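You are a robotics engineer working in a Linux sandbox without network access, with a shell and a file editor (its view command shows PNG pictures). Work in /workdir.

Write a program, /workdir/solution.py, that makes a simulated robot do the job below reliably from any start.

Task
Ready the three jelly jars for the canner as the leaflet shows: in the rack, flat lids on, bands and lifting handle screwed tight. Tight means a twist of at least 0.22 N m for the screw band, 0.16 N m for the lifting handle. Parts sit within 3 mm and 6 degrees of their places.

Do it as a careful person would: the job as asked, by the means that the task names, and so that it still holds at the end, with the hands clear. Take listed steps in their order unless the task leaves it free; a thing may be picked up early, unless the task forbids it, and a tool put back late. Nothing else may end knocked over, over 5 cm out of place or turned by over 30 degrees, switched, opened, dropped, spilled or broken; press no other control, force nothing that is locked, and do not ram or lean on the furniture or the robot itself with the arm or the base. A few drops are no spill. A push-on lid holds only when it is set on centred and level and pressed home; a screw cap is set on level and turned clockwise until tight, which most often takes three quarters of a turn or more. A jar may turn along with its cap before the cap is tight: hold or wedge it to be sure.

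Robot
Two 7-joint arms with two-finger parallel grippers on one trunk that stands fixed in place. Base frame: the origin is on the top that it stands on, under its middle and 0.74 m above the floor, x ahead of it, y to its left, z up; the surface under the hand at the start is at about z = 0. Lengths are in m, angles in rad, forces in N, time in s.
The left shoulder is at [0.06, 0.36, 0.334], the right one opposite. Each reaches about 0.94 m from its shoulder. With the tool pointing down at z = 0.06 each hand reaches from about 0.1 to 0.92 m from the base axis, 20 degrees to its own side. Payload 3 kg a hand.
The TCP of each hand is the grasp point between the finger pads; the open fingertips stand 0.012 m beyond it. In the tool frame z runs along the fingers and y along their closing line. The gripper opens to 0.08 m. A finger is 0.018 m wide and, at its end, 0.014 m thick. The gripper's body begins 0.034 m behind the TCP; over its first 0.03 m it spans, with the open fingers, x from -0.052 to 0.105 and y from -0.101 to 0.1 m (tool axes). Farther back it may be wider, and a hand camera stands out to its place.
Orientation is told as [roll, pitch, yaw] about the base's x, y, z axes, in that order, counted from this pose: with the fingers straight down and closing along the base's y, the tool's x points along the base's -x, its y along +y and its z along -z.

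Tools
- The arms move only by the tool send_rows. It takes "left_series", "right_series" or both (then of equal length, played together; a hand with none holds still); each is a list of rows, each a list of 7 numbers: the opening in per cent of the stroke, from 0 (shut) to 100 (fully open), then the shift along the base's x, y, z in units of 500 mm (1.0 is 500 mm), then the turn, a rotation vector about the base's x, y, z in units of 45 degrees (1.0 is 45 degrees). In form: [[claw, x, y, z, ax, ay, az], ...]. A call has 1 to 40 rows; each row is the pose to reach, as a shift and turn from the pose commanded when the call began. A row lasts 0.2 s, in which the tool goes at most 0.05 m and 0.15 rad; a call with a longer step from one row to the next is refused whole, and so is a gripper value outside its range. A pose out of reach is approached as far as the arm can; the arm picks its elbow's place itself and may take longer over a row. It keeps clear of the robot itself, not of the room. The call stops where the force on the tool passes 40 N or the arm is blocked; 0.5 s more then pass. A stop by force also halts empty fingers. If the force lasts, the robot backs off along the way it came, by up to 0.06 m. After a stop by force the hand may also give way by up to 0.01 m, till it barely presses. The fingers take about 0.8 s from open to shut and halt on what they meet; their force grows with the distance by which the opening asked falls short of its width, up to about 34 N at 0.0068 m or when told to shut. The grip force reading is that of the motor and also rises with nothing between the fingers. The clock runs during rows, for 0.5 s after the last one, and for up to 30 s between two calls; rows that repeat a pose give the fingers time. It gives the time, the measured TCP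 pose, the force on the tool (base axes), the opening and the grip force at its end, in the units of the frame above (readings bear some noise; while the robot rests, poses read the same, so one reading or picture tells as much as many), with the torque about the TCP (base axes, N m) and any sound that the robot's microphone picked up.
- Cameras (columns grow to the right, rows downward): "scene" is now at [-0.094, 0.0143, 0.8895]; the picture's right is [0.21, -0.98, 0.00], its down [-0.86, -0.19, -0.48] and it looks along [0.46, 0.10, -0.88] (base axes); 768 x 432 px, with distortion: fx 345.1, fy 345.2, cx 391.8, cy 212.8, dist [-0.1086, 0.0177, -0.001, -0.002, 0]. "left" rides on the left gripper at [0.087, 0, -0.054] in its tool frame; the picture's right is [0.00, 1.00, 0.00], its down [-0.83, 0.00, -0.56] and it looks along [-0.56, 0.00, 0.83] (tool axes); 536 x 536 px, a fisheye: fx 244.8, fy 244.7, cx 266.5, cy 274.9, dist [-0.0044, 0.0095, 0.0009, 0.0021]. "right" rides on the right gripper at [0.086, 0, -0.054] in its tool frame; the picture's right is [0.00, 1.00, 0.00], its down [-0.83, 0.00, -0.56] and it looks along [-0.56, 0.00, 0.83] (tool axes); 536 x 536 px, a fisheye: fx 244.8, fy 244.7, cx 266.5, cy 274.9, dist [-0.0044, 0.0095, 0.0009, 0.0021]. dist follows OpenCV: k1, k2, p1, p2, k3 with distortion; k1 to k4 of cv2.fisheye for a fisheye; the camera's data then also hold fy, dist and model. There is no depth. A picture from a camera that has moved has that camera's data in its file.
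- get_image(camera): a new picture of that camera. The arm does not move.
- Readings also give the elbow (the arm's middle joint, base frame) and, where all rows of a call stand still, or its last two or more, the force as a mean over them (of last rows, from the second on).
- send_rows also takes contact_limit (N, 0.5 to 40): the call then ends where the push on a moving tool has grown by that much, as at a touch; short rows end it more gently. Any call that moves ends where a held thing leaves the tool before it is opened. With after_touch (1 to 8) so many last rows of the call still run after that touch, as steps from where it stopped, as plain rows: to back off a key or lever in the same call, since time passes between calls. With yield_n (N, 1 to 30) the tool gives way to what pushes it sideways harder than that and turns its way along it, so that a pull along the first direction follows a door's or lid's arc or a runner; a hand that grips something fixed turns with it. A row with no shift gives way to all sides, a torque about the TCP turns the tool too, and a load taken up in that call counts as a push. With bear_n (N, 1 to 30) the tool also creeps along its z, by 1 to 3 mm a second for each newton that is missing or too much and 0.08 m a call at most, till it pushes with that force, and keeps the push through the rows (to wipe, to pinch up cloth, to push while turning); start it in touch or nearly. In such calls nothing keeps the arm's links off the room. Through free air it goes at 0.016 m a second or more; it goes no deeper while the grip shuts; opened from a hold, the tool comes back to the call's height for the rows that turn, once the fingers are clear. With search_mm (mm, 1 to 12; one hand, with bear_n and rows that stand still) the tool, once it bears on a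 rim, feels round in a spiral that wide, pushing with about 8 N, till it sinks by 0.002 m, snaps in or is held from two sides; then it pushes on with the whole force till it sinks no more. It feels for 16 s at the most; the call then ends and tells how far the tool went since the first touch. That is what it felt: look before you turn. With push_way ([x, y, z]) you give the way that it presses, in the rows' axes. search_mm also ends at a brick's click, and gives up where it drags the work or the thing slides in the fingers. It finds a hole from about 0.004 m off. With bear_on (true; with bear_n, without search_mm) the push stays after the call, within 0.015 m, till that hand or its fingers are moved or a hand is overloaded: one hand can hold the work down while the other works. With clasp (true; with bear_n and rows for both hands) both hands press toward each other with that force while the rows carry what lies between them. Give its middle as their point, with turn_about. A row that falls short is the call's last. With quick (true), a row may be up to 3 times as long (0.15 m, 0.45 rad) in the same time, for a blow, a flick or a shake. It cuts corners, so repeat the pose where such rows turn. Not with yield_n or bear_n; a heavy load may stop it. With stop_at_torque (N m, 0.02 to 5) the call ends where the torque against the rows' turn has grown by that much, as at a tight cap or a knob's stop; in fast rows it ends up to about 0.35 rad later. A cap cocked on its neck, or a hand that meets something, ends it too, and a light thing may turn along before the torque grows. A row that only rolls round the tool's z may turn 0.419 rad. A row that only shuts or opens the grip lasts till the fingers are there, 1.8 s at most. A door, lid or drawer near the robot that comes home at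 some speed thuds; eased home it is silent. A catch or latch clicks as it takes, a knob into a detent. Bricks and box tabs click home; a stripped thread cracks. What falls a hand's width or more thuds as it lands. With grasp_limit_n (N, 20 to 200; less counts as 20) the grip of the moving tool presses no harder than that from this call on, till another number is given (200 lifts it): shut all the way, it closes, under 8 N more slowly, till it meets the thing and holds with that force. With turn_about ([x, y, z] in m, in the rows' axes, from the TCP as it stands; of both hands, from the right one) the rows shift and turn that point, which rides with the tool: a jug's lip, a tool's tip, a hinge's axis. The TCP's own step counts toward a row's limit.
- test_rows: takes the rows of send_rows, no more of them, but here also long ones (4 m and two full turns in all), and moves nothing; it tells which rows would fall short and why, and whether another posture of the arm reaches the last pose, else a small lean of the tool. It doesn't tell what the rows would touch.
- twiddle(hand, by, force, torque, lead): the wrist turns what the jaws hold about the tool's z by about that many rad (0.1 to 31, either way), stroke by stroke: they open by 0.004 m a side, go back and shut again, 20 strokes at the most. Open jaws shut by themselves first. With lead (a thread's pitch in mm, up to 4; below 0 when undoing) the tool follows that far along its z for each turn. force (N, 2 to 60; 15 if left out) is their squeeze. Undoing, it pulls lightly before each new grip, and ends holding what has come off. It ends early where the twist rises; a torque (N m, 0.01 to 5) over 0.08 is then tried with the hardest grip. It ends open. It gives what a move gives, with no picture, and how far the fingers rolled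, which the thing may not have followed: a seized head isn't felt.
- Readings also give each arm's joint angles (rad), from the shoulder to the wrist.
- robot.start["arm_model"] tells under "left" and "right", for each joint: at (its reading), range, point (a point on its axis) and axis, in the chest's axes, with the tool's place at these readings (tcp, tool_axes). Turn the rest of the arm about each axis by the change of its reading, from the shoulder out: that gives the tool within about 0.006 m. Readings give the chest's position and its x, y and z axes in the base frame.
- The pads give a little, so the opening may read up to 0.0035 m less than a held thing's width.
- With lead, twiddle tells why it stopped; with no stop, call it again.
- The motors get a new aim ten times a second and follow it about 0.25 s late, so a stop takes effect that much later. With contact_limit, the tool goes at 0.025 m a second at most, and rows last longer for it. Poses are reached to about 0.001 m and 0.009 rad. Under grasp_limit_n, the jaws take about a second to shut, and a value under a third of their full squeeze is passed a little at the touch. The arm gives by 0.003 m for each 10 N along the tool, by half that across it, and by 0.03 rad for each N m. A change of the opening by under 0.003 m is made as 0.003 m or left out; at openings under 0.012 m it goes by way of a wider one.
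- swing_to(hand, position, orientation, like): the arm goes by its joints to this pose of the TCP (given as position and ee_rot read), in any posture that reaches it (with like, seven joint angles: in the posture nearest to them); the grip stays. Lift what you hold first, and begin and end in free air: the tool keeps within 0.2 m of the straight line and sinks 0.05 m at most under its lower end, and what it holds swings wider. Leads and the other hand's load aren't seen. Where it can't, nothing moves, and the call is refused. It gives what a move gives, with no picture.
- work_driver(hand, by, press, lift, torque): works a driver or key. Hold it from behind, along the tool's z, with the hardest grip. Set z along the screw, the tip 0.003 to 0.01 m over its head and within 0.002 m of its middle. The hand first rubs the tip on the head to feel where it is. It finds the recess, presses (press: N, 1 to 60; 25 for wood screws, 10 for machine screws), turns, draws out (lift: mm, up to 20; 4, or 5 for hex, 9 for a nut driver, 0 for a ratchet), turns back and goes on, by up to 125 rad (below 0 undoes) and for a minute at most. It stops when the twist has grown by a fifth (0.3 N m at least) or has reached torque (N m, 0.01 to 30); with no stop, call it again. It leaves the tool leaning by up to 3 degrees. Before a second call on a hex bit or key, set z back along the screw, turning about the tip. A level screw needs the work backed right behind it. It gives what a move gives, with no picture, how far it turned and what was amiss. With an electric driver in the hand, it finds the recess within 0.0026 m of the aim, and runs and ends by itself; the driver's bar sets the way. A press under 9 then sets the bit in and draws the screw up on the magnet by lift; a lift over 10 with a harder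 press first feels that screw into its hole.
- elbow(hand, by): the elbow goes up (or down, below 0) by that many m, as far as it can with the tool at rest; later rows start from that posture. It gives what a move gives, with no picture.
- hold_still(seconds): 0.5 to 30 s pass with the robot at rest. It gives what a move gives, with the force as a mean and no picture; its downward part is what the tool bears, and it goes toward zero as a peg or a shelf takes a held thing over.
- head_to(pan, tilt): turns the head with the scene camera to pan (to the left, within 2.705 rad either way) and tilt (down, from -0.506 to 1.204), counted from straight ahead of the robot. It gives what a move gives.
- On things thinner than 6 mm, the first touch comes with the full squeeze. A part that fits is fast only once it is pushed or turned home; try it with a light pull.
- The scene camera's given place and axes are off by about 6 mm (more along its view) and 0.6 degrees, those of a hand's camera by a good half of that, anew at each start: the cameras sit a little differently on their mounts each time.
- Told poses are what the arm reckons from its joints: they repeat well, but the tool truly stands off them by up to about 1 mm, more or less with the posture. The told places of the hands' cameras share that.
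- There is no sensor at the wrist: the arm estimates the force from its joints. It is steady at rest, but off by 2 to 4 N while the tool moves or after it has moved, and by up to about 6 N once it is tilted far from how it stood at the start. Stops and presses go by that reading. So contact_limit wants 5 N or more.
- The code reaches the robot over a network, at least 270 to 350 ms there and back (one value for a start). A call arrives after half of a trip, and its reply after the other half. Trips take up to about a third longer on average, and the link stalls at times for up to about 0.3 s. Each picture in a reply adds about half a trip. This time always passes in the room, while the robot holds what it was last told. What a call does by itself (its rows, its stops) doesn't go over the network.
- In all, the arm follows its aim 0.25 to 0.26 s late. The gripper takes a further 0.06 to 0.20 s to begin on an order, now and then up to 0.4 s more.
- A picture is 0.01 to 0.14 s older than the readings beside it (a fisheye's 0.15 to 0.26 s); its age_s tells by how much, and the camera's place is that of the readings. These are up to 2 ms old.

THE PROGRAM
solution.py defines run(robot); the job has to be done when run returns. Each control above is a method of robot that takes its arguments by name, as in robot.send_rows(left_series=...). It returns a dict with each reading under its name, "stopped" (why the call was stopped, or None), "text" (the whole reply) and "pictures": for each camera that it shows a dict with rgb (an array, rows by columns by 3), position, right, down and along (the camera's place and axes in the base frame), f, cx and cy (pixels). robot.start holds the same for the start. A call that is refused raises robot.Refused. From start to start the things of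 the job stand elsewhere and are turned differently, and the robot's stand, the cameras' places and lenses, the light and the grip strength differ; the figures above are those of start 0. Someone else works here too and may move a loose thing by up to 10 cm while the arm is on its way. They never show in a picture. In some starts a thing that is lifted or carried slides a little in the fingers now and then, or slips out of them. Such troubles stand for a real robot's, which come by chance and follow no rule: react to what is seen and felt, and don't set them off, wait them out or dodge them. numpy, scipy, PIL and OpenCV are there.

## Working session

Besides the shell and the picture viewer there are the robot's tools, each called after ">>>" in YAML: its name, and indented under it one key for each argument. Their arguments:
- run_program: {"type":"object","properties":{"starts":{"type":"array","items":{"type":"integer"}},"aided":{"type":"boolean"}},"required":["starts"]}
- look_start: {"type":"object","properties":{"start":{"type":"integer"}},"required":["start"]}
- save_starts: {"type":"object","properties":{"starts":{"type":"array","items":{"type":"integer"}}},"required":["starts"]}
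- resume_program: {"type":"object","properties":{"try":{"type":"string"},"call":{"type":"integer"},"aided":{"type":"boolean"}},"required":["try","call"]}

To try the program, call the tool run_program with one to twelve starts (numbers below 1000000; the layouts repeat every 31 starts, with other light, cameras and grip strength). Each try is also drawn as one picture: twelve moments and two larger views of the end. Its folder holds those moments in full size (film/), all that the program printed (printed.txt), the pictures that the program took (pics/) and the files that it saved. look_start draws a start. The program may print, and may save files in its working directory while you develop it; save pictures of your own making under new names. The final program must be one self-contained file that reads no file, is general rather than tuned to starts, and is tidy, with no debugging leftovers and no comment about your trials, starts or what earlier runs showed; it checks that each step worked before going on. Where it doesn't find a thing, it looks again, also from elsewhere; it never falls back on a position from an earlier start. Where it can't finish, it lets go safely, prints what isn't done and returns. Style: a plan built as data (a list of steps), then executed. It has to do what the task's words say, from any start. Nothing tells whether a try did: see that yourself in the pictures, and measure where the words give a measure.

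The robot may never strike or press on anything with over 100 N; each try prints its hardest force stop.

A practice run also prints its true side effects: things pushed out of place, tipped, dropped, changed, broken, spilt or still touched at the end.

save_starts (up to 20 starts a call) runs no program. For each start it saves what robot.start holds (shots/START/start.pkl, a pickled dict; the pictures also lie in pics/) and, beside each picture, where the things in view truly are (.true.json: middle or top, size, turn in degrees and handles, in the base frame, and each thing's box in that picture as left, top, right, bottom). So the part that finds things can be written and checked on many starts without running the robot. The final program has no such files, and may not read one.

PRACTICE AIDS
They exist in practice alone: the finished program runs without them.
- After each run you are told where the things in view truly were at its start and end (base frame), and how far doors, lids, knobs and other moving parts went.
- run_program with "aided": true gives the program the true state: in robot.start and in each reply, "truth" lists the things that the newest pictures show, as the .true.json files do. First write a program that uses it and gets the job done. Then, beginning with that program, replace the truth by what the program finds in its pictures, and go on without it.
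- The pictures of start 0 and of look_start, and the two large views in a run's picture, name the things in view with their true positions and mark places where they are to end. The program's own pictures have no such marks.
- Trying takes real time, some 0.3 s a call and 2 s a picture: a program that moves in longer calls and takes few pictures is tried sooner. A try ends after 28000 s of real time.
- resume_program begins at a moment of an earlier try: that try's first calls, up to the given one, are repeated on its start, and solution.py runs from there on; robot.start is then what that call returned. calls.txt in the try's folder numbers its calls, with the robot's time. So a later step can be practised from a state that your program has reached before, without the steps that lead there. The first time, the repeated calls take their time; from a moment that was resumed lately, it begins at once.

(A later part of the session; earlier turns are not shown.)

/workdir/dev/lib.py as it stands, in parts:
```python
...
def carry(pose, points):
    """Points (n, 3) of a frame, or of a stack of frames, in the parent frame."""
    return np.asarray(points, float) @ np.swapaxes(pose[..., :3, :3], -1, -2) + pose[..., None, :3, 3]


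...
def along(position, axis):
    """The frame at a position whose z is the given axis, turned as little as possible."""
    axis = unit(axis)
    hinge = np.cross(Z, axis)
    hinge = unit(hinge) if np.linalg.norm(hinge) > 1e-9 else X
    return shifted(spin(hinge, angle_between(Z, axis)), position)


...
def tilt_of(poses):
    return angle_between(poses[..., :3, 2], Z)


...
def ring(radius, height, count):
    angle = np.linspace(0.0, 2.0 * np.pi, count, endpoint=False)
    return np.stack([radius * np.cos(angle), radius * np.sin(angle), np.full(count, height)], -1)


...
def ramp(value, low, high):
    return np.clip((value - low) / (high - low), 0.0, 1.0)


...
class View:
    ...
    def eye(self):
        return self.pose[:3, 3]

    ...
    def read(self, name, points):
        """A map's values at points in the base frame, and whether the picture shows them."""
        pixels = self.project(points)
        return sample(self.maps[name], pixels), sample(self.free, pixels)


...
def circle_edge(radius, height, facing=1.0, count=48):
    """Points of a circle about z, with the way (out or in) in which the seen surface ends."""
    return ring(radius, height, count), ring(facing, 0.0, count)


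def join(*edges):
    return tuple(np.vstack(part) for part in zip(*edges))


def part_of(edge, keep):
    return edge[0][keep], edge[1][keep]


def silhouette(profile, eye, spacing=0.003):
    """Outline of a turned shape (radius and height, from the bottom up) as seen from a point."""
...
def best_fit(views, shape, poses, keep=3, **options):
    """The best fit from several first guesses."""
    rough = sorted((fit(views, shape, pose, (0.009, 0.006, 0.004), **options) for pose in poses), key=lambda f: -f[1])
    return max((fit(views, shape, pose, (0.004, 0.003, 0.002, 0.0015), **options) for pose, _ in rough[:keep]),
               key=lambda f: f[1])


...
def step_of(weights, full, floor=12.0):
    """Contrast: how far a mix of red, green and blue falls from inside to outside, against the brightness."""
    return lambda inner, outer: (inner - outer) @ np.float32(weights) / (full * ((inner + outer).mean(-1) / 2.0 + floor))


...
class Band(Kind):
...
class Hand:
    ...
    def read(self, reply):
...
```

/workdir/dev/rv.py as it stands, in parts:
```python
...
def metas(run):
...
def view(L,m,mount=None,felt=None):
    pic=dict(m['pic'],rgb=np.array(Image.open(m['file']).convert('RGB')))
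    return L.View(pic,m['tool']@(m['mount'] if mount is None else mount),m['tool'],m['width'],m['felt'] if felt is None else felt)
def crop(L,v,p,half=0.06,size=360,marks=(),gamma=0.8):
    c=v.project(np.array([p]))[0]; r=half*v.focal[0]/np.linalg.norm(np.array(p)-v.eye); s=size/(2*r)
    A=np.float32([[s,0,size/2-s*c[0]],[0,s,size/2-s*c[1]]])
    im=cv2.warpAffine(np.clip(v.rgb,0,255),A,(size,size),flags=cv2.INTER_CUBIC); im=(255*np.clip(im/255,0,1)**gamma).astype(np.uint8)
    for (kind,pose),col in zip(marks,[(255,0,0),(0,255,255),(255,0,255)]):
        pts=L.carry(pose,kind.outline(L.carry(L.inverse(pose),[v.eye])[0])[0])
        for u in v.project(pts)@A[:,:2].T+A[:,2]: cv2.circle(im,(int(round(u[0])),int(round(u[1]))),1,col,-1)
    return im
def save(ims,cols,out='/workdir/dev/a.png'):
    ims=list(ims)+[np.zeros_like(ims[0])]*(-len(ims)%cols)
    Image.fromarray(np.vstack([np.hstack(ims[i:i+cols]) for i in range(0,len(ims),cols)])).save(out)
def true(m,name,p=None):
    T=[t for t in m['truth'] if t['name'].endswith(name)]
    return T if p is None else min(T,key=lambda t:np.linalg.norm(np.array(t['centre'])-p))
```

View /workdir/dev/a.png

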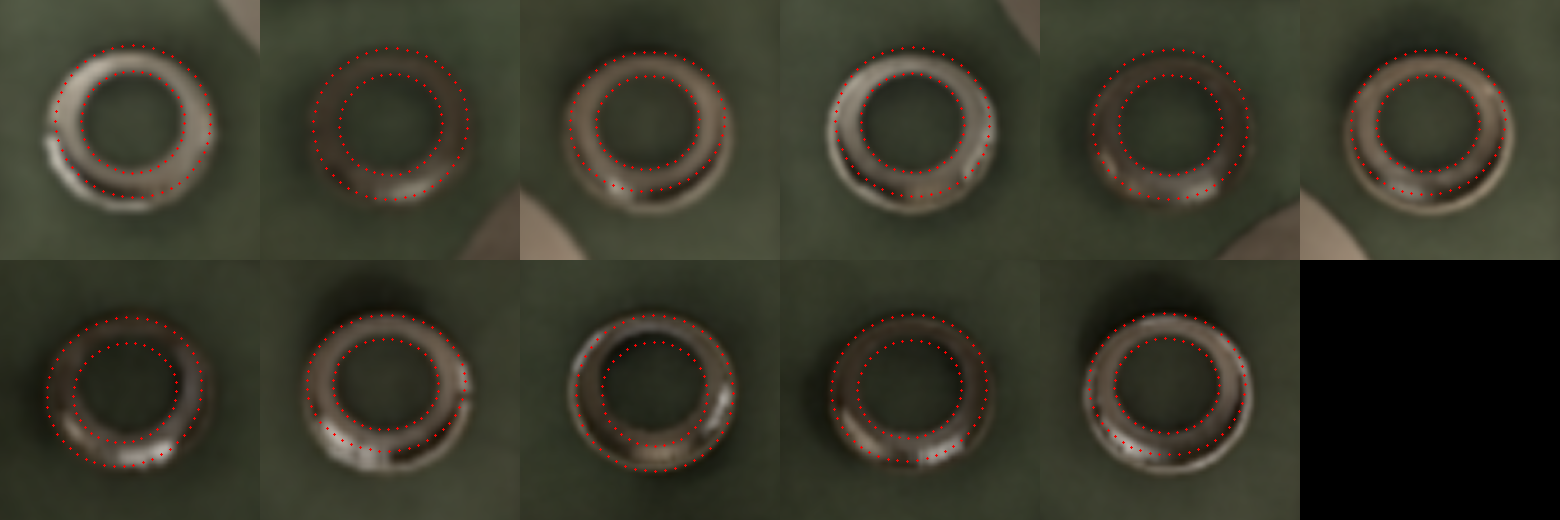

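```bash
cd /workdir; cat dev/src/35_table.py | sed -n 1,100p; ls runs/*/views.pkl | wc -l; cat > /tmp/c1.py <<'E'
import sys,glob; sys.path.insert(0,'/workdir/dev')
import lib as L, rv, numpy as np
for f in sorted(glob.glob('/workdir/runs/*/views.pkl')):
    run=f.split('/')[-2]
    try: M=rv.metas(run)
    except Exception as e: continue
    seen={}
    for n,m in M.items():
        for t in m['truth'] or []:
            if 'centre' in t and not m['held'] and ((t['name'].endswith('band') and (t['centre'][2]<0.015 or t['tilt']>30)) or (t['name'].endswith('lid') and (t['centre'][2]<0.02 or t['tilt']>60))):
                seen.setdefault((t['name'].split()[-1],tuple(t['centre']),t['tilt']),[]).append(n)
    for k,v in seen.items():
        if len(v)>2: print(run,k,v[:14])
E
python3 /tmp/c1.py
```

```text
# --------------------------------------------------------------------------- finding the table, boards and leaflet

def table_edge(views, rack, way, least):
    """How far the felt goes along x or y before the wooden rim and the wall; least where that doesn't show."""
    reach = np.arange(rack[:3, 3] @ way + 0.32, rack[:3, 3] @ way + 0.8, 0.004)
    across = Y if way[0] else X
    points = reach[:, None, None] * way + (np.arange(-0.7, 0.7, 0.01) + rack[:3, 3] @ across)[:, None] * across
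    rim = np.min([seen(views, name, points + out * way)
                  for name, out in (("felt", -0.04), ("felt", -0.02), ("wood", 0.0))], 0).sum(1)
    log("edge", way, reach[np.argmax(rim)] - rack[:3, 3] @ way, rim.max())  # dev
    return max(reach[np.argmax(rim)] + 0.005, least) if rim.max() > 4.0 else least


def level_motions(pose):
    return free_motions(pose, (X, Y), (0.25 * Z,))


def line_edge(a, b, outward, spacing=0.005):
    points = np.linspace(a, b, int(np.linalg.norm(np.subtract(a, b)) / spacing))[1:-1]
    return points, np.broadcast_to(unit(outward), points.shape)


class Board:
    """A wooden board; its frame lies on the table under its middle."""

    contrast = staticmethod(step_of((1.0, -1.0, 0.0), 0.15))

    def __init__(self, length, width, socket=None):
        self.half, self.socket = np.array([length, width]) / 2.0, socket

    def outline(self, eye):
        x, y = self.half
        return join(*(line_edge((side * x, -y, BOARD_TOP), (side * x, y, BOARD_TOP), side * X) for side in (-1, 1)),
                    *(line_edge((-x, side * y, BOARD_TOP), (x, side * y, BOARD_TOP), side * Y) for side in (-1, 1)))

    def find(self, views, low, high):
        """Its pose, with x toward the socket if it has one, and how well it stands out."""
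        step, yaws = 0.005, np.radians(np.arange(-90.0, 90.0, 4.0))
        points, offsets = sheet(low, high, BOARD_TOP, step), sheet((-0.2, -0.2), (0.201, 0.201), 0.0, step)
        wood = np.float32(seen(views, "wood", points) - seen(views, "felt", points))
        scores = []
        for yaw in yaws:
            beyond = (np.abs(offsets @ spin(Z, yaw)[:3, :2]) - self.half).max(-1)
            inside, around = beyond < 0.0, (beyond > 0.0) & (beyond < 0.02)
            kernel = np.float32(inside / inside.sum() - around / around.sum())
            scores.append(cv2.filter2D(wood, -1, kernel, borderType=cv2.BORDER_CONSTANT) / 2.0)
        turn, row, column = np.unravel_index(np.argmax(scores), np.shape(scores))
        pose = fit(views, self, level_pose(*points[row, column, :2], yaws[turn]), motions=level_motions)[0]
        if self.socket:
            pose = max((pose, pose @ spin(Z, np.pi)), key=lambda way: -seen(
                views, "wood", carry(way, ring(0.003, 0.04, 8) + self.socket * X)).mean() + seen(
                views, "wood", carry(way, ring(0.011, 0.04, 8) + self.socket * X)).mean())
        return pose, np.max(scores)

    def solids(self, pose):
        socket = [Solid(pose @ frame(self.socket * X), (0.015, 0.04))] if self.socket else []
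        return [Solid(pose, (*self.half, BOARD_TOP))] + socket


class Leaflet:
    """The folded card that stands behind the rack; its frame lies on the table under its ridge."""

    depth, width, height = 0.0965, 0.21, 0.265
    contrast = staticmethod(any_step)

    def face(self, across, up):
        """Points of the printed face, or of the table before it where up is below zero."""
        y, up = grid(across, up).T
        return np.stack([np.where(up > 0.0, up * self.depth / self.height, up) - self.depth, y, np.maximum(up, 0.0)], -1)

    def outline(self, eye):
        foot = self.face((-self.width, self.width), (0.0,))
        top = self.face((-self.width, self.width), (0.15,))
        return join(line_edge(*foot, (-self.depth, 0.0, -self.height)),
                    line_edge(foot[0], top[0], -Y), line_edge(foot[1], top[1], Y))

    def find(self, views, rack):
        """Its pose, and how well it stands out."""
        inside = np.vstack([self.face(np.linspace(-0.2, 0.2, 15), (0.008, 0.02)),
                            self.face((-0.2, -0.19, 0.19, 0.2), np.linspace(0.01, 0.07, 4))])
        around = np.vstack([self.face(np.linspace(-0.2, 0.2, 15), (-0.006, -0.018)),
                            self.face((-0.23, -0.22, 0.22, 0.23), np.linspace(0.01, 0.07, 4))])
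        spots = rack[:3, 3] + grid(np.arange(0.18, 0.36, 0.008), np.arange(-0.25, 0.25, 0.008), (0.0,))
        poses = (frame(spots)[:, None] @ spin(Z, np.radians(np.arange(-9.0, 10.0, 3.0)))).reshape(-1, 4, 4)
        scores = seen(views, "plain", carry(poses, inside)).mean(1) - seen(views, "plain", carry(poses, around)).mean(1)
        return fit(views, self, poses[np.argmax(scores)], (0.006, 0.004, 0.003, 0.002), level_motions)[0], scores.max()

    def solids(self, pose):
        lean, half = np.arctan2(self.depth, self.height), np.hypot(self.depth, self.height) / 2.0
        faces = [frame((0.0, 0.0, self.height)) @ spin(Y, side * lean) @ frame((side * 0.015, 0.0, -half))
                 for side in (-1.0, 1.0)]
        return [Solid(pose @ face, (0.016, self.width, half)) for face in faces] + [
            Solid(pose, (self.depth / 2.0, self.width, self.height / 2.0))]


JAR_BOARD, LID_BOARD, LEAFLET = Board(0.3, 0.1, socket=0.13), Board(0.26, 0.17), Leaflet()


44
020_start24 ('band', (0.246, -0.444, 0.014), 15) [7, 9, 11, 13, 16, 18, 20, 25, 27, 29, 31, 33, 35, 37]
023_start1 ('lid', (0.436, -0.092, 0.049), 69) [202, 206, 208, 210, 213, 215, 217, 220, 222, 224, 229, 237, 239, 241]
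023_start1 ('band', (0.434, -0.093, 0.049), 69) [202, 206, 208, 210, 213, 215, 217, 220, 222, 224, 229]
023_start1 ('band', (0.435, -0.093, 0.049), 69) [237, 239, 241, 245, 247, 249, 252, 254, 256, 259, 261, 263, 266, 268]
023_start1 ('lid', (0.435, -0.092, 0.049), 69) [284, 286, 288, 291, 293, 295, 298, 300, 302, 305]
023_start1 ('band', (0.434, -0.092, 0.049), 69) [284, 286, 288, 291, 293, 295, 298, 300, 302, 305]
023_start1 ('lid', (0.442, -0.096, 0.049), 69) [315, 317, 320, 323, 325, 327, 330, 332, 334, 339, 342, 344, 346, 348]
023_start1 ('band', (0.441, -0.096, 0.049), 69) [315, 317, 320, 323, 325, 327, 330, 332, 334, 339, 342, 344, 346, 348]
023_start18 ('lid', (0.504, 0.042, 0.002), 0) [178, 180, 182, 187, 202, 205, 226, 230, 232, 235, 239, 241, 244, 248]
023_start24 ('band', (0.246, -0.444, 0.014), 15) [7, 9, 11, 13, 16, 18, 20, 25, 27, 29, 31, 33, 35, 37]
023_start24 ('band', (0.3, -0.564, 0.008), 0) [353, 355, 357, 361]
023_start4 ('lid', (0.345, 0.204, 0.049), 68) [549, 555, 557, 559, 561, 563, 565, 568, 570, 572, 575, 577, 579, 582]
023_start4 ('band', (0.344, 0.203, 0.049), 69) [549, 555, 557, 559, 561, 563, 565, 568, 570, 572, 575, 577, 579, 582]
023_start9 ('band', (0.264, -0.511, 0.008), 0) [368, 370, 372, 378]
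023_start9 ('band', (0.51, -0.372, 0.008), 0) [396, 398, 400, 404]
029_start36 ('band', (0.164, -0.071, 0.008), 0) [323, 325, 327, 333]
029_start38 ('band', (0.163, -0.047, 0.008), 0) [288, 290, 292, 298]
029_start40 ('band', (0.266, -0.516, 0.008), 0) [277, 279, 281, 287]
029_start60 ('lid', (0.446, -0.156, 0.003), 1) [140, 142, 144, 147, 160, 164]
031_start70 ('lid', (0.293, 0.197, 0.005), 180) [151, 153, 155, 159, 173, 179, 181, 183, 186, 188, 190, 193, 195, 197]
031_start75 ('band', (0.489, -0.432, 0.014), 14) [7, 9, 11, 13, 16, 18, 20, 25, 27, 29, 31, 33, 35, 37]
031_start78 ('band', (0.16, -0.069, 0.008), 0) [282, 284, 286, 293]
031_start79 ('band', (0.224, -0.151, 0.014), 13) [6, 8, 10, 12, 14, 16, 18, 23, 25, 27, 29, 31, 33, 35]
032_start68 ('lid', (0.546, -0.09, 0.002), 180) [70, 72, 74, 76, 78, 80, 85]
032_start68 ('lid', (0.547, -0.09, 0.002), 180) [98, 126, 128, 130, 132, 134, 136, 140, 151, 153, 155]
032_start68 ('band', (0.44, 0.086, 0.008), 180) [126, 128, 130, 132, 134, 136, 140]
032_start68 ('band', (0.436, 0.11, 0.008), 180) [151, 153, 155]
032_start81 ('lid', (0.547, -0.125, 0.002), 180) [73, 75, 77, 79, 81, 83, 87]
032_start81 ('lid', (0.547, -0.126, 0.002), 180) [100, 129, 131, 133, 135, 137, 139, 143, 175, 177, 179]
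032_start81 ('band', (0.475, 0.085, 0.008), 180) [129, 131, 133, 135, 137, 139, 143]
032_start81 ('band', (0.37, 0.68, 0.008), 0) [175, 177, 179]
```

```bash
cd /workdir; cat > /tmp/v3.py <<'E'
import sys; sys.path.insert(0,'/workdir/dev')
import lib as L, rv, numpy as np
L.log=lambda *a:None
S=[('032_start68',(126,128,130),(.44,.086,.008),180),('032_start68',(132,134,136),(.44,.086,.008),180),('032_start68',(151,153,155),(.436,.11,.008),180),('032_start81',(129,131,133),(.475,.085,.008),180),('032_start81',(135,137,139),(.475,.085,.008),180),
('023_start24',(353,355,357),(.3,-.564,.008),0),('023_start9',(368,370,372),(.264,-.511,.008),0),('023_start9',(396,398,400),(.51,-.372,.008),0),('029_start36',(323,325,327),(.164,-.071,.008),0),('029_start38',(288,290,292),(.163,-.047,.008),0),('029_start40',(277,279,281),(.266,-.516,.008),0),('031_start78',(282,284,286),(.16,-.069,.008),0),('032_start81',(175,177,179),(.37,.68,.008),0)]
old=L.Band.contrast
def new(inner,outer):
    pale=1.0-L.ramp(inner[...,0]/(inner[...,1]+6.0),1.3,1.5)
    return np.maximum(old(inner,outer), pale*L.step_of((0.5,-1.0,0.5),0.15)(inner,outer))
for run,ns,p,tilt in S:
    M=rv.metas(run); V=[rv.view(L,M[n]) for n in ns]
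    for c in (old,new):
        L.Band.contrast=staticmethod(c); out=''
        for start in (L.along(np.array(p),L.Z),L.along(np.array(p),-L.Z)):
            pose,s=L.best_fit(V,L.BAND,[start]); out+='  | %s t%.0f s%.2f'%(((pose[:3,3]-p)*1000).round(1),np.degrees(L.tilt_of(pose)),s)
        print(run,tilt,c is new,out)
E
python3 /tmp/v3.py
```

```text
032_start68 180 False   | [  0.2   1.1 -15.4] t5 s0.54  | [-0.1 -0.5  0.2] t174 s0.59
032_start68 180 True   | [ -0.6   1.1 -15.9] t5 s0.61  | [-0.3 -0.4  0.3] t174 s0.65
032_start68 180 False   | [  0.2   1.1 -13. ] t5 s0.54  | [-0.4 -0.3  2. ] t175 s0.60
032_start68 180 True   | [  0.    1.1 -13. ] t4 s0.57  | [-0.7  0.1  2.4] t175 s0.66
032_start68 180 False   | [ -0.2   0.8 -12.6] t6 s0.49  | [-0.4  0.7  1.8] t177 s0.55
032_start68 180 True   | [ -0.2   0.9 -12.9] t5 s0.52  | [-0.3  0.6  1.6] t178 s0.58
032_start81 180 False   | [ 2.6  1.1 -8.8] t11 s0.63  | [-0.3 -0.1 -0.4] t175 s0.70
032_start81 180 True   | [ 2.6  1.1 -9.1] t11 s0.64  | [-0.4 -0.  -0.4] t175 s0.72
032_start81 180 False   | [ 2.6  1.1 -6.5] t11 s0.55  | [-0.5  0.4  1.5] t178 s0.67
032_start81 180 True   | [ 2.2  0.9 -7.1] t10 s0.56  | [-0.6  0.3  1.6] t178 s0.68
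023_start24 0 False   | [ 0.  -0.3  0.1] t0 s0.85  | [-0.2 -0.3 13.2] t179 s0.65
023_start24 0 True   | [ 0.  -0.2  0.2] t0 s0.88  | [-0.2 -0.3 13.2] t179 s0.65
023_start9 0 False   | [ 0.4 -0.   0.4] t0 s0.92  | [0.  0.6 6.5] t163 s0.56
023_start9 0 True   | [ 0.4 -0.   0.4] t0 s0.93  | [ 0.7 -0.2  1.7] t177 s0.61
023_start9 0 False   | [0.2 0.1 0.7] t1 s0.94  | [ 0.2  0.2 13.9] t179 s0.69
023_start9 0 True   | [0.2 0.1 0.8] t1 s0.94  | [ 0.1  0.2 13.9] t179 s0.71
029_start36 0 False   | [-1.2 -0.1 -0.9] t1 s0.87  | [-1.3 -0.4 12.1] t178 s0.64
029_start36 0 True   | [-1.2 -0.1 -0.9] t1 s0.89  | [-1.3 -0.4 12.2] t178 s0.66
029_start38 0 False   | [-0.  -1.  -0.7] t1 s0.91  | [-0.4 -0.5 11.4] t180 s0.65
029_start38 0 True   | [-0.  -0.9 -0.7] t1 s0.91  | [-0.4 -0.5 11.3] t180 s0.65
029_start40 0 False   | [-0.4 -0.6 -0.2] t1 s0.78  | [-0.5 -0.3 12.2] t180 s0.61
029_start40 0 True   | [-0.4 -0.5 -0.1] t1 s0.82  | [-0.2 -0.3  6.7] t165 s0.54
031_start78 0 False   | [-0.9 -0.1 -1.2] t1 s0.85  | [-1.  -0.1 11.5] t178 s0.62
031_start78 0 True   | [-0.9 -0.  -1.1] t1 s0.88  | [-1.  -0.1 11.5] t178 s0.64
032_start81 0 False   | [-0.3  0.3 -0.5] t0 s0.96  | [-0.3  0.3 12.5] t180 s0.70
032_start81 0 True   | [-0.3  0.3 -0.5] t0 s0.96  | [-0.3  0.3 12.5] t180 s0.71
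```

```bash
cd /workdir; cat > /tmp/v4.py <<'E'
import sys; sys.path.insert(0,'/workdir/dev')
import lib as L, rv, numpy as np
L.log=lambda *a:None
S=[('031_start70',(151,153,155,159),(.293,.197,.005)),('032_start68',(76,78,80,85),(.546,-.09,.002)),('032_start81',(79,81,83,87),(.547,-.125,.002)),('023_start18',(178,180,182,187),(.504,.042,.002)),('029_start60',(140,142,144,147),(.446,-.156,.003))]
ims=[]
for run,ns,p in S:
    M=rv.metas(run); V=[rv.view(L,M[n]) for n in ns]
    ims+=[rv.crop(L,v,p,0.036,280,gamma=1.0) for v in V]
rv.save(ims,4)
E
python3 /tmp/v4.py
```

```text
(no output)
```

View /workdir/dev/a.png

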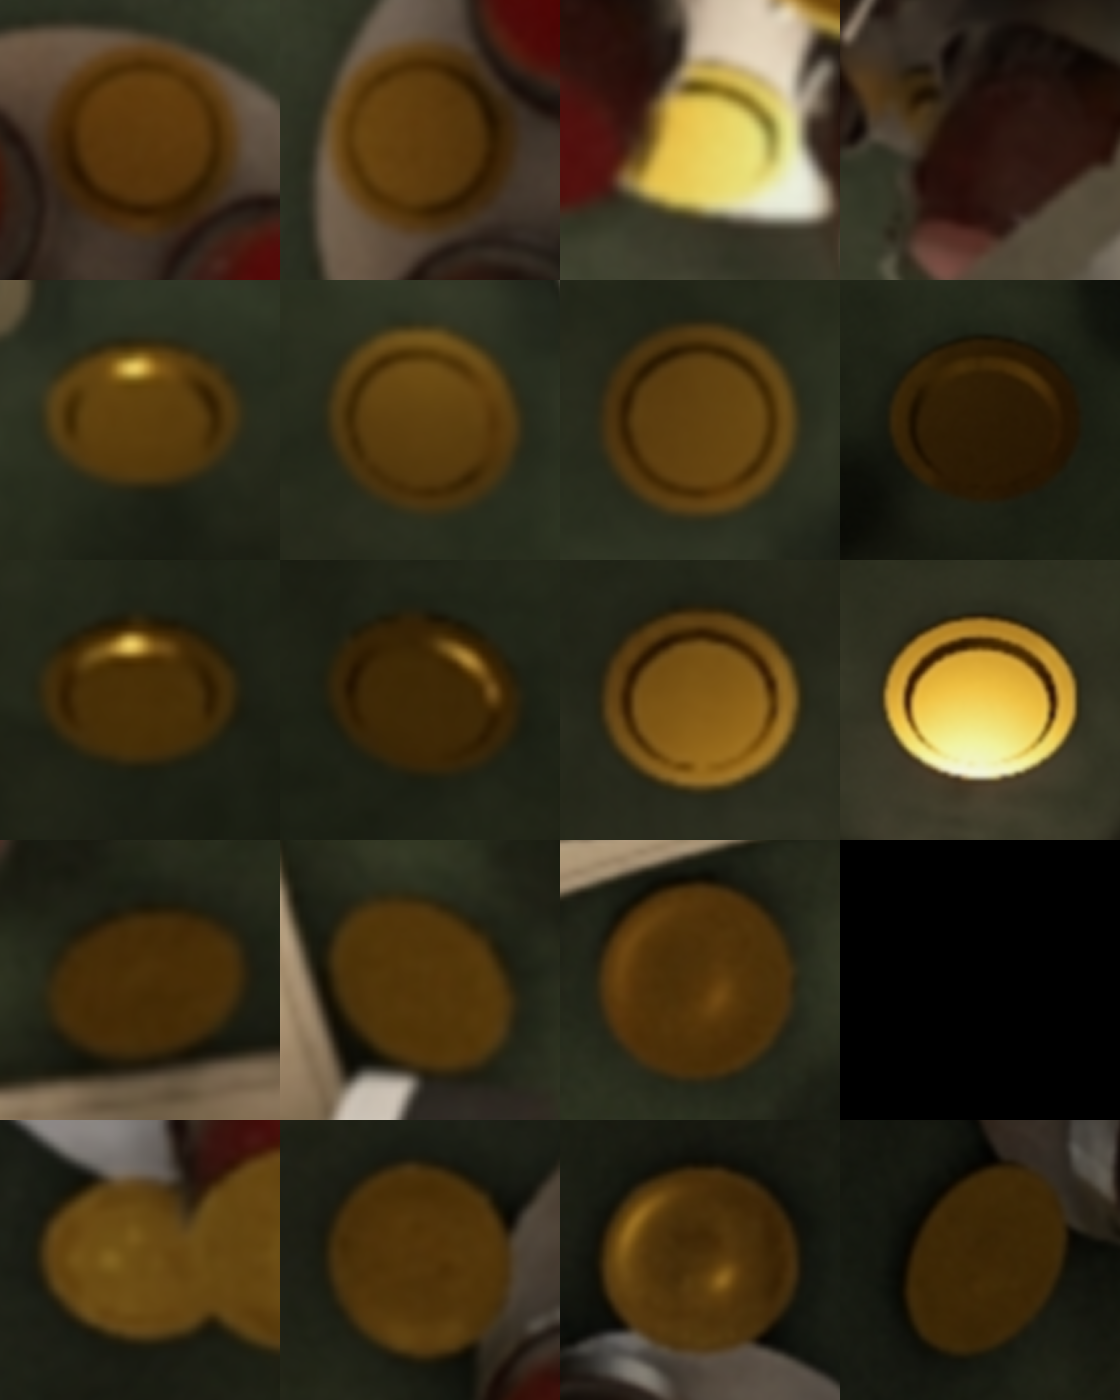

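```bash
cd /workdir; cat > /tmp/v5.py <<'E'
import sys; sys.path.insert(0,'/workdir/dev')
import lib as L, rv, numpy as np
L.log=lambda *a:None
S=[('032_start68',(126,128,130),(.44,.086,.008),180),('032_start68',(132,134,136),(.44,.086,.008),180),('032_start68',(151,153,155),(.436,.11,.008),180),('032_start81',(129,131,133),(.475,.085,.008),180),('032_start81',(135,137,139),(.475,.085,.008),180),
('023_start24',(353,355,357),(.3,-.564,.008),0),('023_start9',(396,398,400),(.51,-.372,.008),0),('029_start40',(277,279,281),(.266,-.516,.008),0)]
D=[([rv.view(L,M[n]) for n in ns],p) for run,ns,p,t in S for M in [rv.metas(run)]]
def mk(r,h,hr,hz,top,lim):
    def outline(self,eye):
        hole = L.circle_edge(hr, hz, -1.0, 36)
        at_end = hole[0] + (eye - hole[0]) * (hz-h) / (hz - eye[2])
        skirt = L.silhouette(((0.0, h), (r, h), (r, top), (0.0, top)), eye, 0.0036) if top>h else L.circle_edge(r,h)
        return L.join(skirt, L.part_of(hole, np.hypot(*at_end[:, :2].T) < lim))
    return outline
for a in [(0.0274,-0.0072,0.0183,0.0068,0.0068,.025),(0.0274,-0.0072,0.0183,0.0068,-1,.025),(0.0274,-0.0072,0.0183,0.0068,0.002,.025),(0.028,-0.0075,0.0183,0.0068,-1,.025),(0.028,-0.0075,0.0183,0.0068,0.002,.025),(0.028,-0.0075,0.0175,0.0068,0.002,.025),(0.028,-0.0075,0.0175,0.0068,-1,.025),(0.028,-0.0075,0.0168,0.0068,-1,.025),(0.028,-0.0075,0.0175,0.005,-1,.025)]:
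    L.Band.outline=mk(*a); out=''
    for V,p in D:
        pose,s=L.best_fit(V,L.BAND,[L.along(np.array(p),-L.Z)]); out+=' | %4.1f t%.0f %.2f'%((pose[2,3]-p[2])*1000,np.degrees(L.tilt_of(pose)),s)
    print(a,out)
E
python3 /tmp/v5.py
cat > /tmp/v6.py <<'E'
import sys,glob; sys.path.insert(0,'/workdir/dev')
import lib as L, rv, numpy as np
L.log=lambda *a:None
def plug(views,pose):
    light=[]
    pts=L.carry(pose,np.array([L.ring(r,0.002,24) for r in np.arange(0.0145,0.0226,0.001)]).reshape(-1,3))
    out=[]
    for v in views:
        val,shown=v.read('light',pts); val=val.reshape(9,24); ok=(shown*v.read('gold',pts)[0]>=0).reshape(9,24).all(0)&(shown.reshape(9,24)>0.5).all(0)
        d=np.max([np.minimum(val[k-2],val[k+2])-val[k] for k in range(2,7)],0)
        out.append(d[ok])
    return np.concatenate(out)
S=[('031_start70',(151,153,155),(.293,.197,.005)),('031_start70',(179,181,183),(.293,.197,.005)),('032_start68',(70,72,74),(.546,-.09,.002)),('032_start68',(76,78,80),(.546,-.09,.002)),('032_start68',(132,134,136),(.546,-.09,.002)),('032_start81',(73,75,77),(.547,-.125,.002)),('032_start81',(79,81,83),(.547,-.125,.002)),('023_start18',(178,180,182),(.504,.042,.002)),('029_start60',(140,142,144),(.446,-.156,.003))]
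def rep(run,V,p):
    pose,s=L.best_fit(V,L.LID,[L.along(np.array(p),L.Z)]); d=plug(V,pose)
    if s>0.5: print(run,p,'%.2f'%s,len(d),np.round([np.mean(d>x) for x in (.02,.04,.06,.1)],2),'med %.3f'%np.median(d))
for run,ns,p in S:
    M=rv.metas(run); rep(run,[rv.view(L,M[n]) for n in ns],p)
print()
for f in sorted(glob.glob('/workdir/runs/03[01]*/views.pkl')):
    run=f.split('/')[-2]; M=rv.metas(run); ns=sorted(M)
    for sel in (ns[4:7],ns[11:14]):
        V=[rv.view(L,M[n]) for n in sel]
        for t in rv.true(M[sel[-1]],'lid')[:2]:
            if min(np.linalg.norm(v.eye-t['centre']) for v in V)<0.45: rep(run,V,t['centre'])
E
python3 /tmp/v6.py
```

```text
(0.0274, -0.0072, 0.0183, 0.0068, 0.0068, 0.025)  |  0.2 t174 0.59 |  2.0 t175 0.60 |  1.8 t177 0.55 | -0.4 t175 0.70 |  1.5 t178 0.67 | 13.2 t179 0.65 | 13.9 t179 0.69 | 12.2 t180 0.61
(0.0274, -0.0072, 0.0183, 0.0068, -1, 0.025)  | -2.0 t178 0.62 |  1.2 t174 0.61 |  0.6 t175 0.59 | -1.4 t177 0.72 |  0.8 t176 0.70 |  0.3 t178 0.64 |  3.8 t165 0.55 |  0.4 t178 0.63
(0.0274, -0.0072, 0.0183, 0.0068, 0.002, 0.025)  | -0.5 t177 0.63 |  2.0 t179 0.64 |  1.6 t178 0.61 | -0.5 t177 0.73 |  1.4 t179 0.72 | 11.0 t174 0.62 | 12.6 t174 0.66 |  4.4 t171 0.61
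(0.028, -0.0075, 0.0183, 0.0068, -1, 0.025)  | -2.1 t179 0.67 |  0.6 t179 0.68 | -0.0 t177 0.66 | -2.0 t179 0.76 | -0.1 t178 0.76 | -0.4 t178 0.62 |  4.5 t167 0.53 | -0.1 t179 0.66
(0.028, -0.0075, 0.0183, 0.0068, 0.002, 0.025)  | -0.3 t178 0.64 |  1.3 t179 0.68 |  0.8 t180 0.64 | -0.8 t179 0.73 |  0.6 t179 0.74 | 11.9 t175 0.58 | 13.5 t177 0.63 |  3.8 t170 0.55
(0.028, -0.0075, 0.0175, 0.0068, 0.002, 0.025)  |  0.5 t178 0.62 |  2.3 t178 0.61 |  2.2 t179 0.57 |  0.3 t178 0.68 |  1.6 t178 0.64 | 12.3 t174 0.52 | 13.4 t174 0.60 |  4.1 t169 0.54
(0.028, -0.0075, 0.0175, 0.0068, -1, 0.025)  | -1.0 t179 0.60 |  1.4 t177 0.59 |  0.8 t176 0.56 | -1.8 t179 0.69 |  0.5 t177 0.64 | -0.5 t179 0.56 |  5.6 t166 0.54 | -0.2 t179 0.60
(0.028, -0.0075, 0.0168, 0.0068, -1, 0.025)  | -0.2 t179 0.53 |  1.7 t175 0.49 |  1.3 t175 0.47 | -2.2 t176 0.61 |  0.7 t175 0.54 | -0.6 t179 0.51 |  5.2 t164 0.53 | -0.2 t179 0.55
(0.028, -0.0075, 0.0175, 0.005, -1, 0.025)  | -2.5 t179 0.60 |  0.9 t178 0.60 |  0.3 t178 0.57 | -2.2 t180 0.70 |  0.1 t178 0.65 |  5.8 t165 0.50 |  5.9 t167 0.57 | -0.2 t179 0.61
031_start70 (0.293, 0.197, 0.005) 0.75 72 [0.81 0.76 0.72 0.31] med 0.077
031_start70 (0.293, 0.197, 0.005) 0.72 72 [0.74 0.6  0.43 0.21] med 0.047
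032_start68 (0.546, -0.09, 0.002) 0.88 72 [0.68 0.4  0.22 0.  ] med 0.034
032_start68 (0.546, -0.09, 0.002) 0.96 72 [0.76 0.71 0.62 0.44] med 0.086
032_start68 (0.546, -0.09, 0.002) 0.74 48 [0.85 0.77 0.6  0.5 ] med 0.100
032_start81 (0.547, -0.125, 0.002) 0.86 72 [0.44 0.36 0.22 0.04] med 0.016
032_start81 (0.547, -0.125, 0.002) 0.89 72 [0.56 0.53 0.47 0.38] med 0.046
023_start18 (0.504, 0.042, 0.002) 0.83 61 [0. 0. 0. 0.] med -0.007
029_start60 (0.446, -0.156, 0.003) 0.72 72 [0.08 0.04 0.03 0.  ] med -0.011

030_start33 [0.268, 0.008, 0.029] 0.89 72 [0.35 0.21 0.14 0.01] med 0.003
030_start33 [0.355, -0.002, 0.029] 0.85 72 [0.38 0.21 0.1  0.01] med -0.005
030_start35 [0.253, 0.013, 0.029] 0.86 72 [0.31 0.11 0.07 0.03] med -0.002
030_start35 [0.341, 0.019, 0.029] 0.93 72 [0.25 0.12 0.07 0.  ] med -0.002
030_start36 [0.261, -0.238, 0.029] 0.91 72 [0.39 0.07 0.   0.  ] med 0.010
030_start36 [0.349, -0.236, 0.029] 0.93 72 [0.32 0.1  0.01 0.  ] med 0.006
030_start38 [0.255, -0.212, 0.029] 0.93 72 [0.24 0.1  0.04 0.  ] med -0.009
030_start38 [0.342, -0.204, 0.029] 0.81 72 [0.11 0.01 0.01 0.  ] med -0.008
030_start41 [0.276, 0.003, 0.029] 0.92 72 [0.26 0.12 0.07 0.  ] med -0.005
030_start41 [0.364, 0.0, 0.029] 0.93 72 [0.17 0.07 0.   0.  ] med -0.006
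030_start45 [0.264, -0.002, 0.029] 0.87 72 [0.19 0.1  0.06 0.  ] med -0.002
030_start45 [0.352, -0.002, 0.029] 0.90 72 [0.26 0.11 0.07 0.  ] med -0.007
030_start49 [0.28, -0.203, 0.029] 0.93 72 [0.1  0.01 0.   0.  ] med 0.002
030_start49 [0.367, -0.216, 0.029] 0.78 72 [0.06 0.01 0.   0.  ] med -0.014
030_start60 [0.293, -0.315, 0.029] 0.80 72 [0.01 0.   0.   0.  ] med -0.015
030_start60 [0.381, -0.313, 0.029] 0.85 72 [0.01 0.   0.   0.  ] med -0.013
031_start68 [0.265, -0.008, 0.029] 0.93 72 [0.35 0.24 0.17 0.11] med 0.000
031_start68 [0.353, -0.011, 0.029] 0.92 72 [0.43 0.25 0.14 0.04] med 0.011
031_start70 [0.28, 0.005, 0.029] 0.91 72 [0.33 0.15 0.07 0.  ] med -0.003
031_start70 [0.368, -0.001, 0.029] 0.95 72 [0.36 0.15 0.01 0.  ] med 0.005
031_start73 [0.285, -0.269, 0.029] 0.90 72 [0.07 0.01 0.   0.  ] med -0.009
031_start73 [0.373, -0.271, 0.029] 0.77 72 [0.01 0.01 0.01 0.  ] med -0.013
031_start74 [0.287, -0.316, 0.029] 0.92 72 [0.22 0.1  0.   0.  ] med 0.002
031_start74 [0.375, -0.323, 0.029] 0.84 72 [0.32 0.14 0.1  0.04] med 0.006
031_start75 [0.264, -0.302, 0.029] 0.86 72 [0. 0. 0. 0.] med -0.016
031_start75 [0.352, -0.302, 0.029] 0.82 72 [0.06 0.   0.   0.  ] med -0.012
031_start77 [0.283, -0.346, 0.029] 0.79 72 [0.07 0.   0.   0.  ] med -0.026
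031_start77 [0.371, -0.344, 0.029] 0.75 72 [0.01 0.   0.   0.  ] med -0.014
031_start78 [0.254, -0.303, 0.029] 0.92 72 [0.18 0.07 0.   0.  ] med -0.004
031_start78 [0.342, -0.303, 0.029] 0.90 72 [0.26 0.1  0.01 0.  ] med 0.001
031_start79 [0.283, -0.014, 0.029] 0.81 72 [0.28 0.15 0.1  0.06] med -0.008
031_start79 [0.371, -0.015, 0.029] 0.83 72 [0.24 0.08 0.03 0.  ] med -0.001
031_start81 [0.274, 0.013, 0.029] 0.93 72 [0.33 0.19 0.11 0.01] med -0.005
031_start81 [0.36, -0.004, 0.029] 0.96 72 [0.25 0.12 0.1  0.  ] med -0.003
031_start82 [0.274, -0.003, 0.029] 0.89 72 [0.32 0.12 0.08 0.01] med -0.003
031_start82 [0.362, -0.001, 0.029] 0.94 72 [0.24 0.14 0.06 0.  ] med -0.002
```

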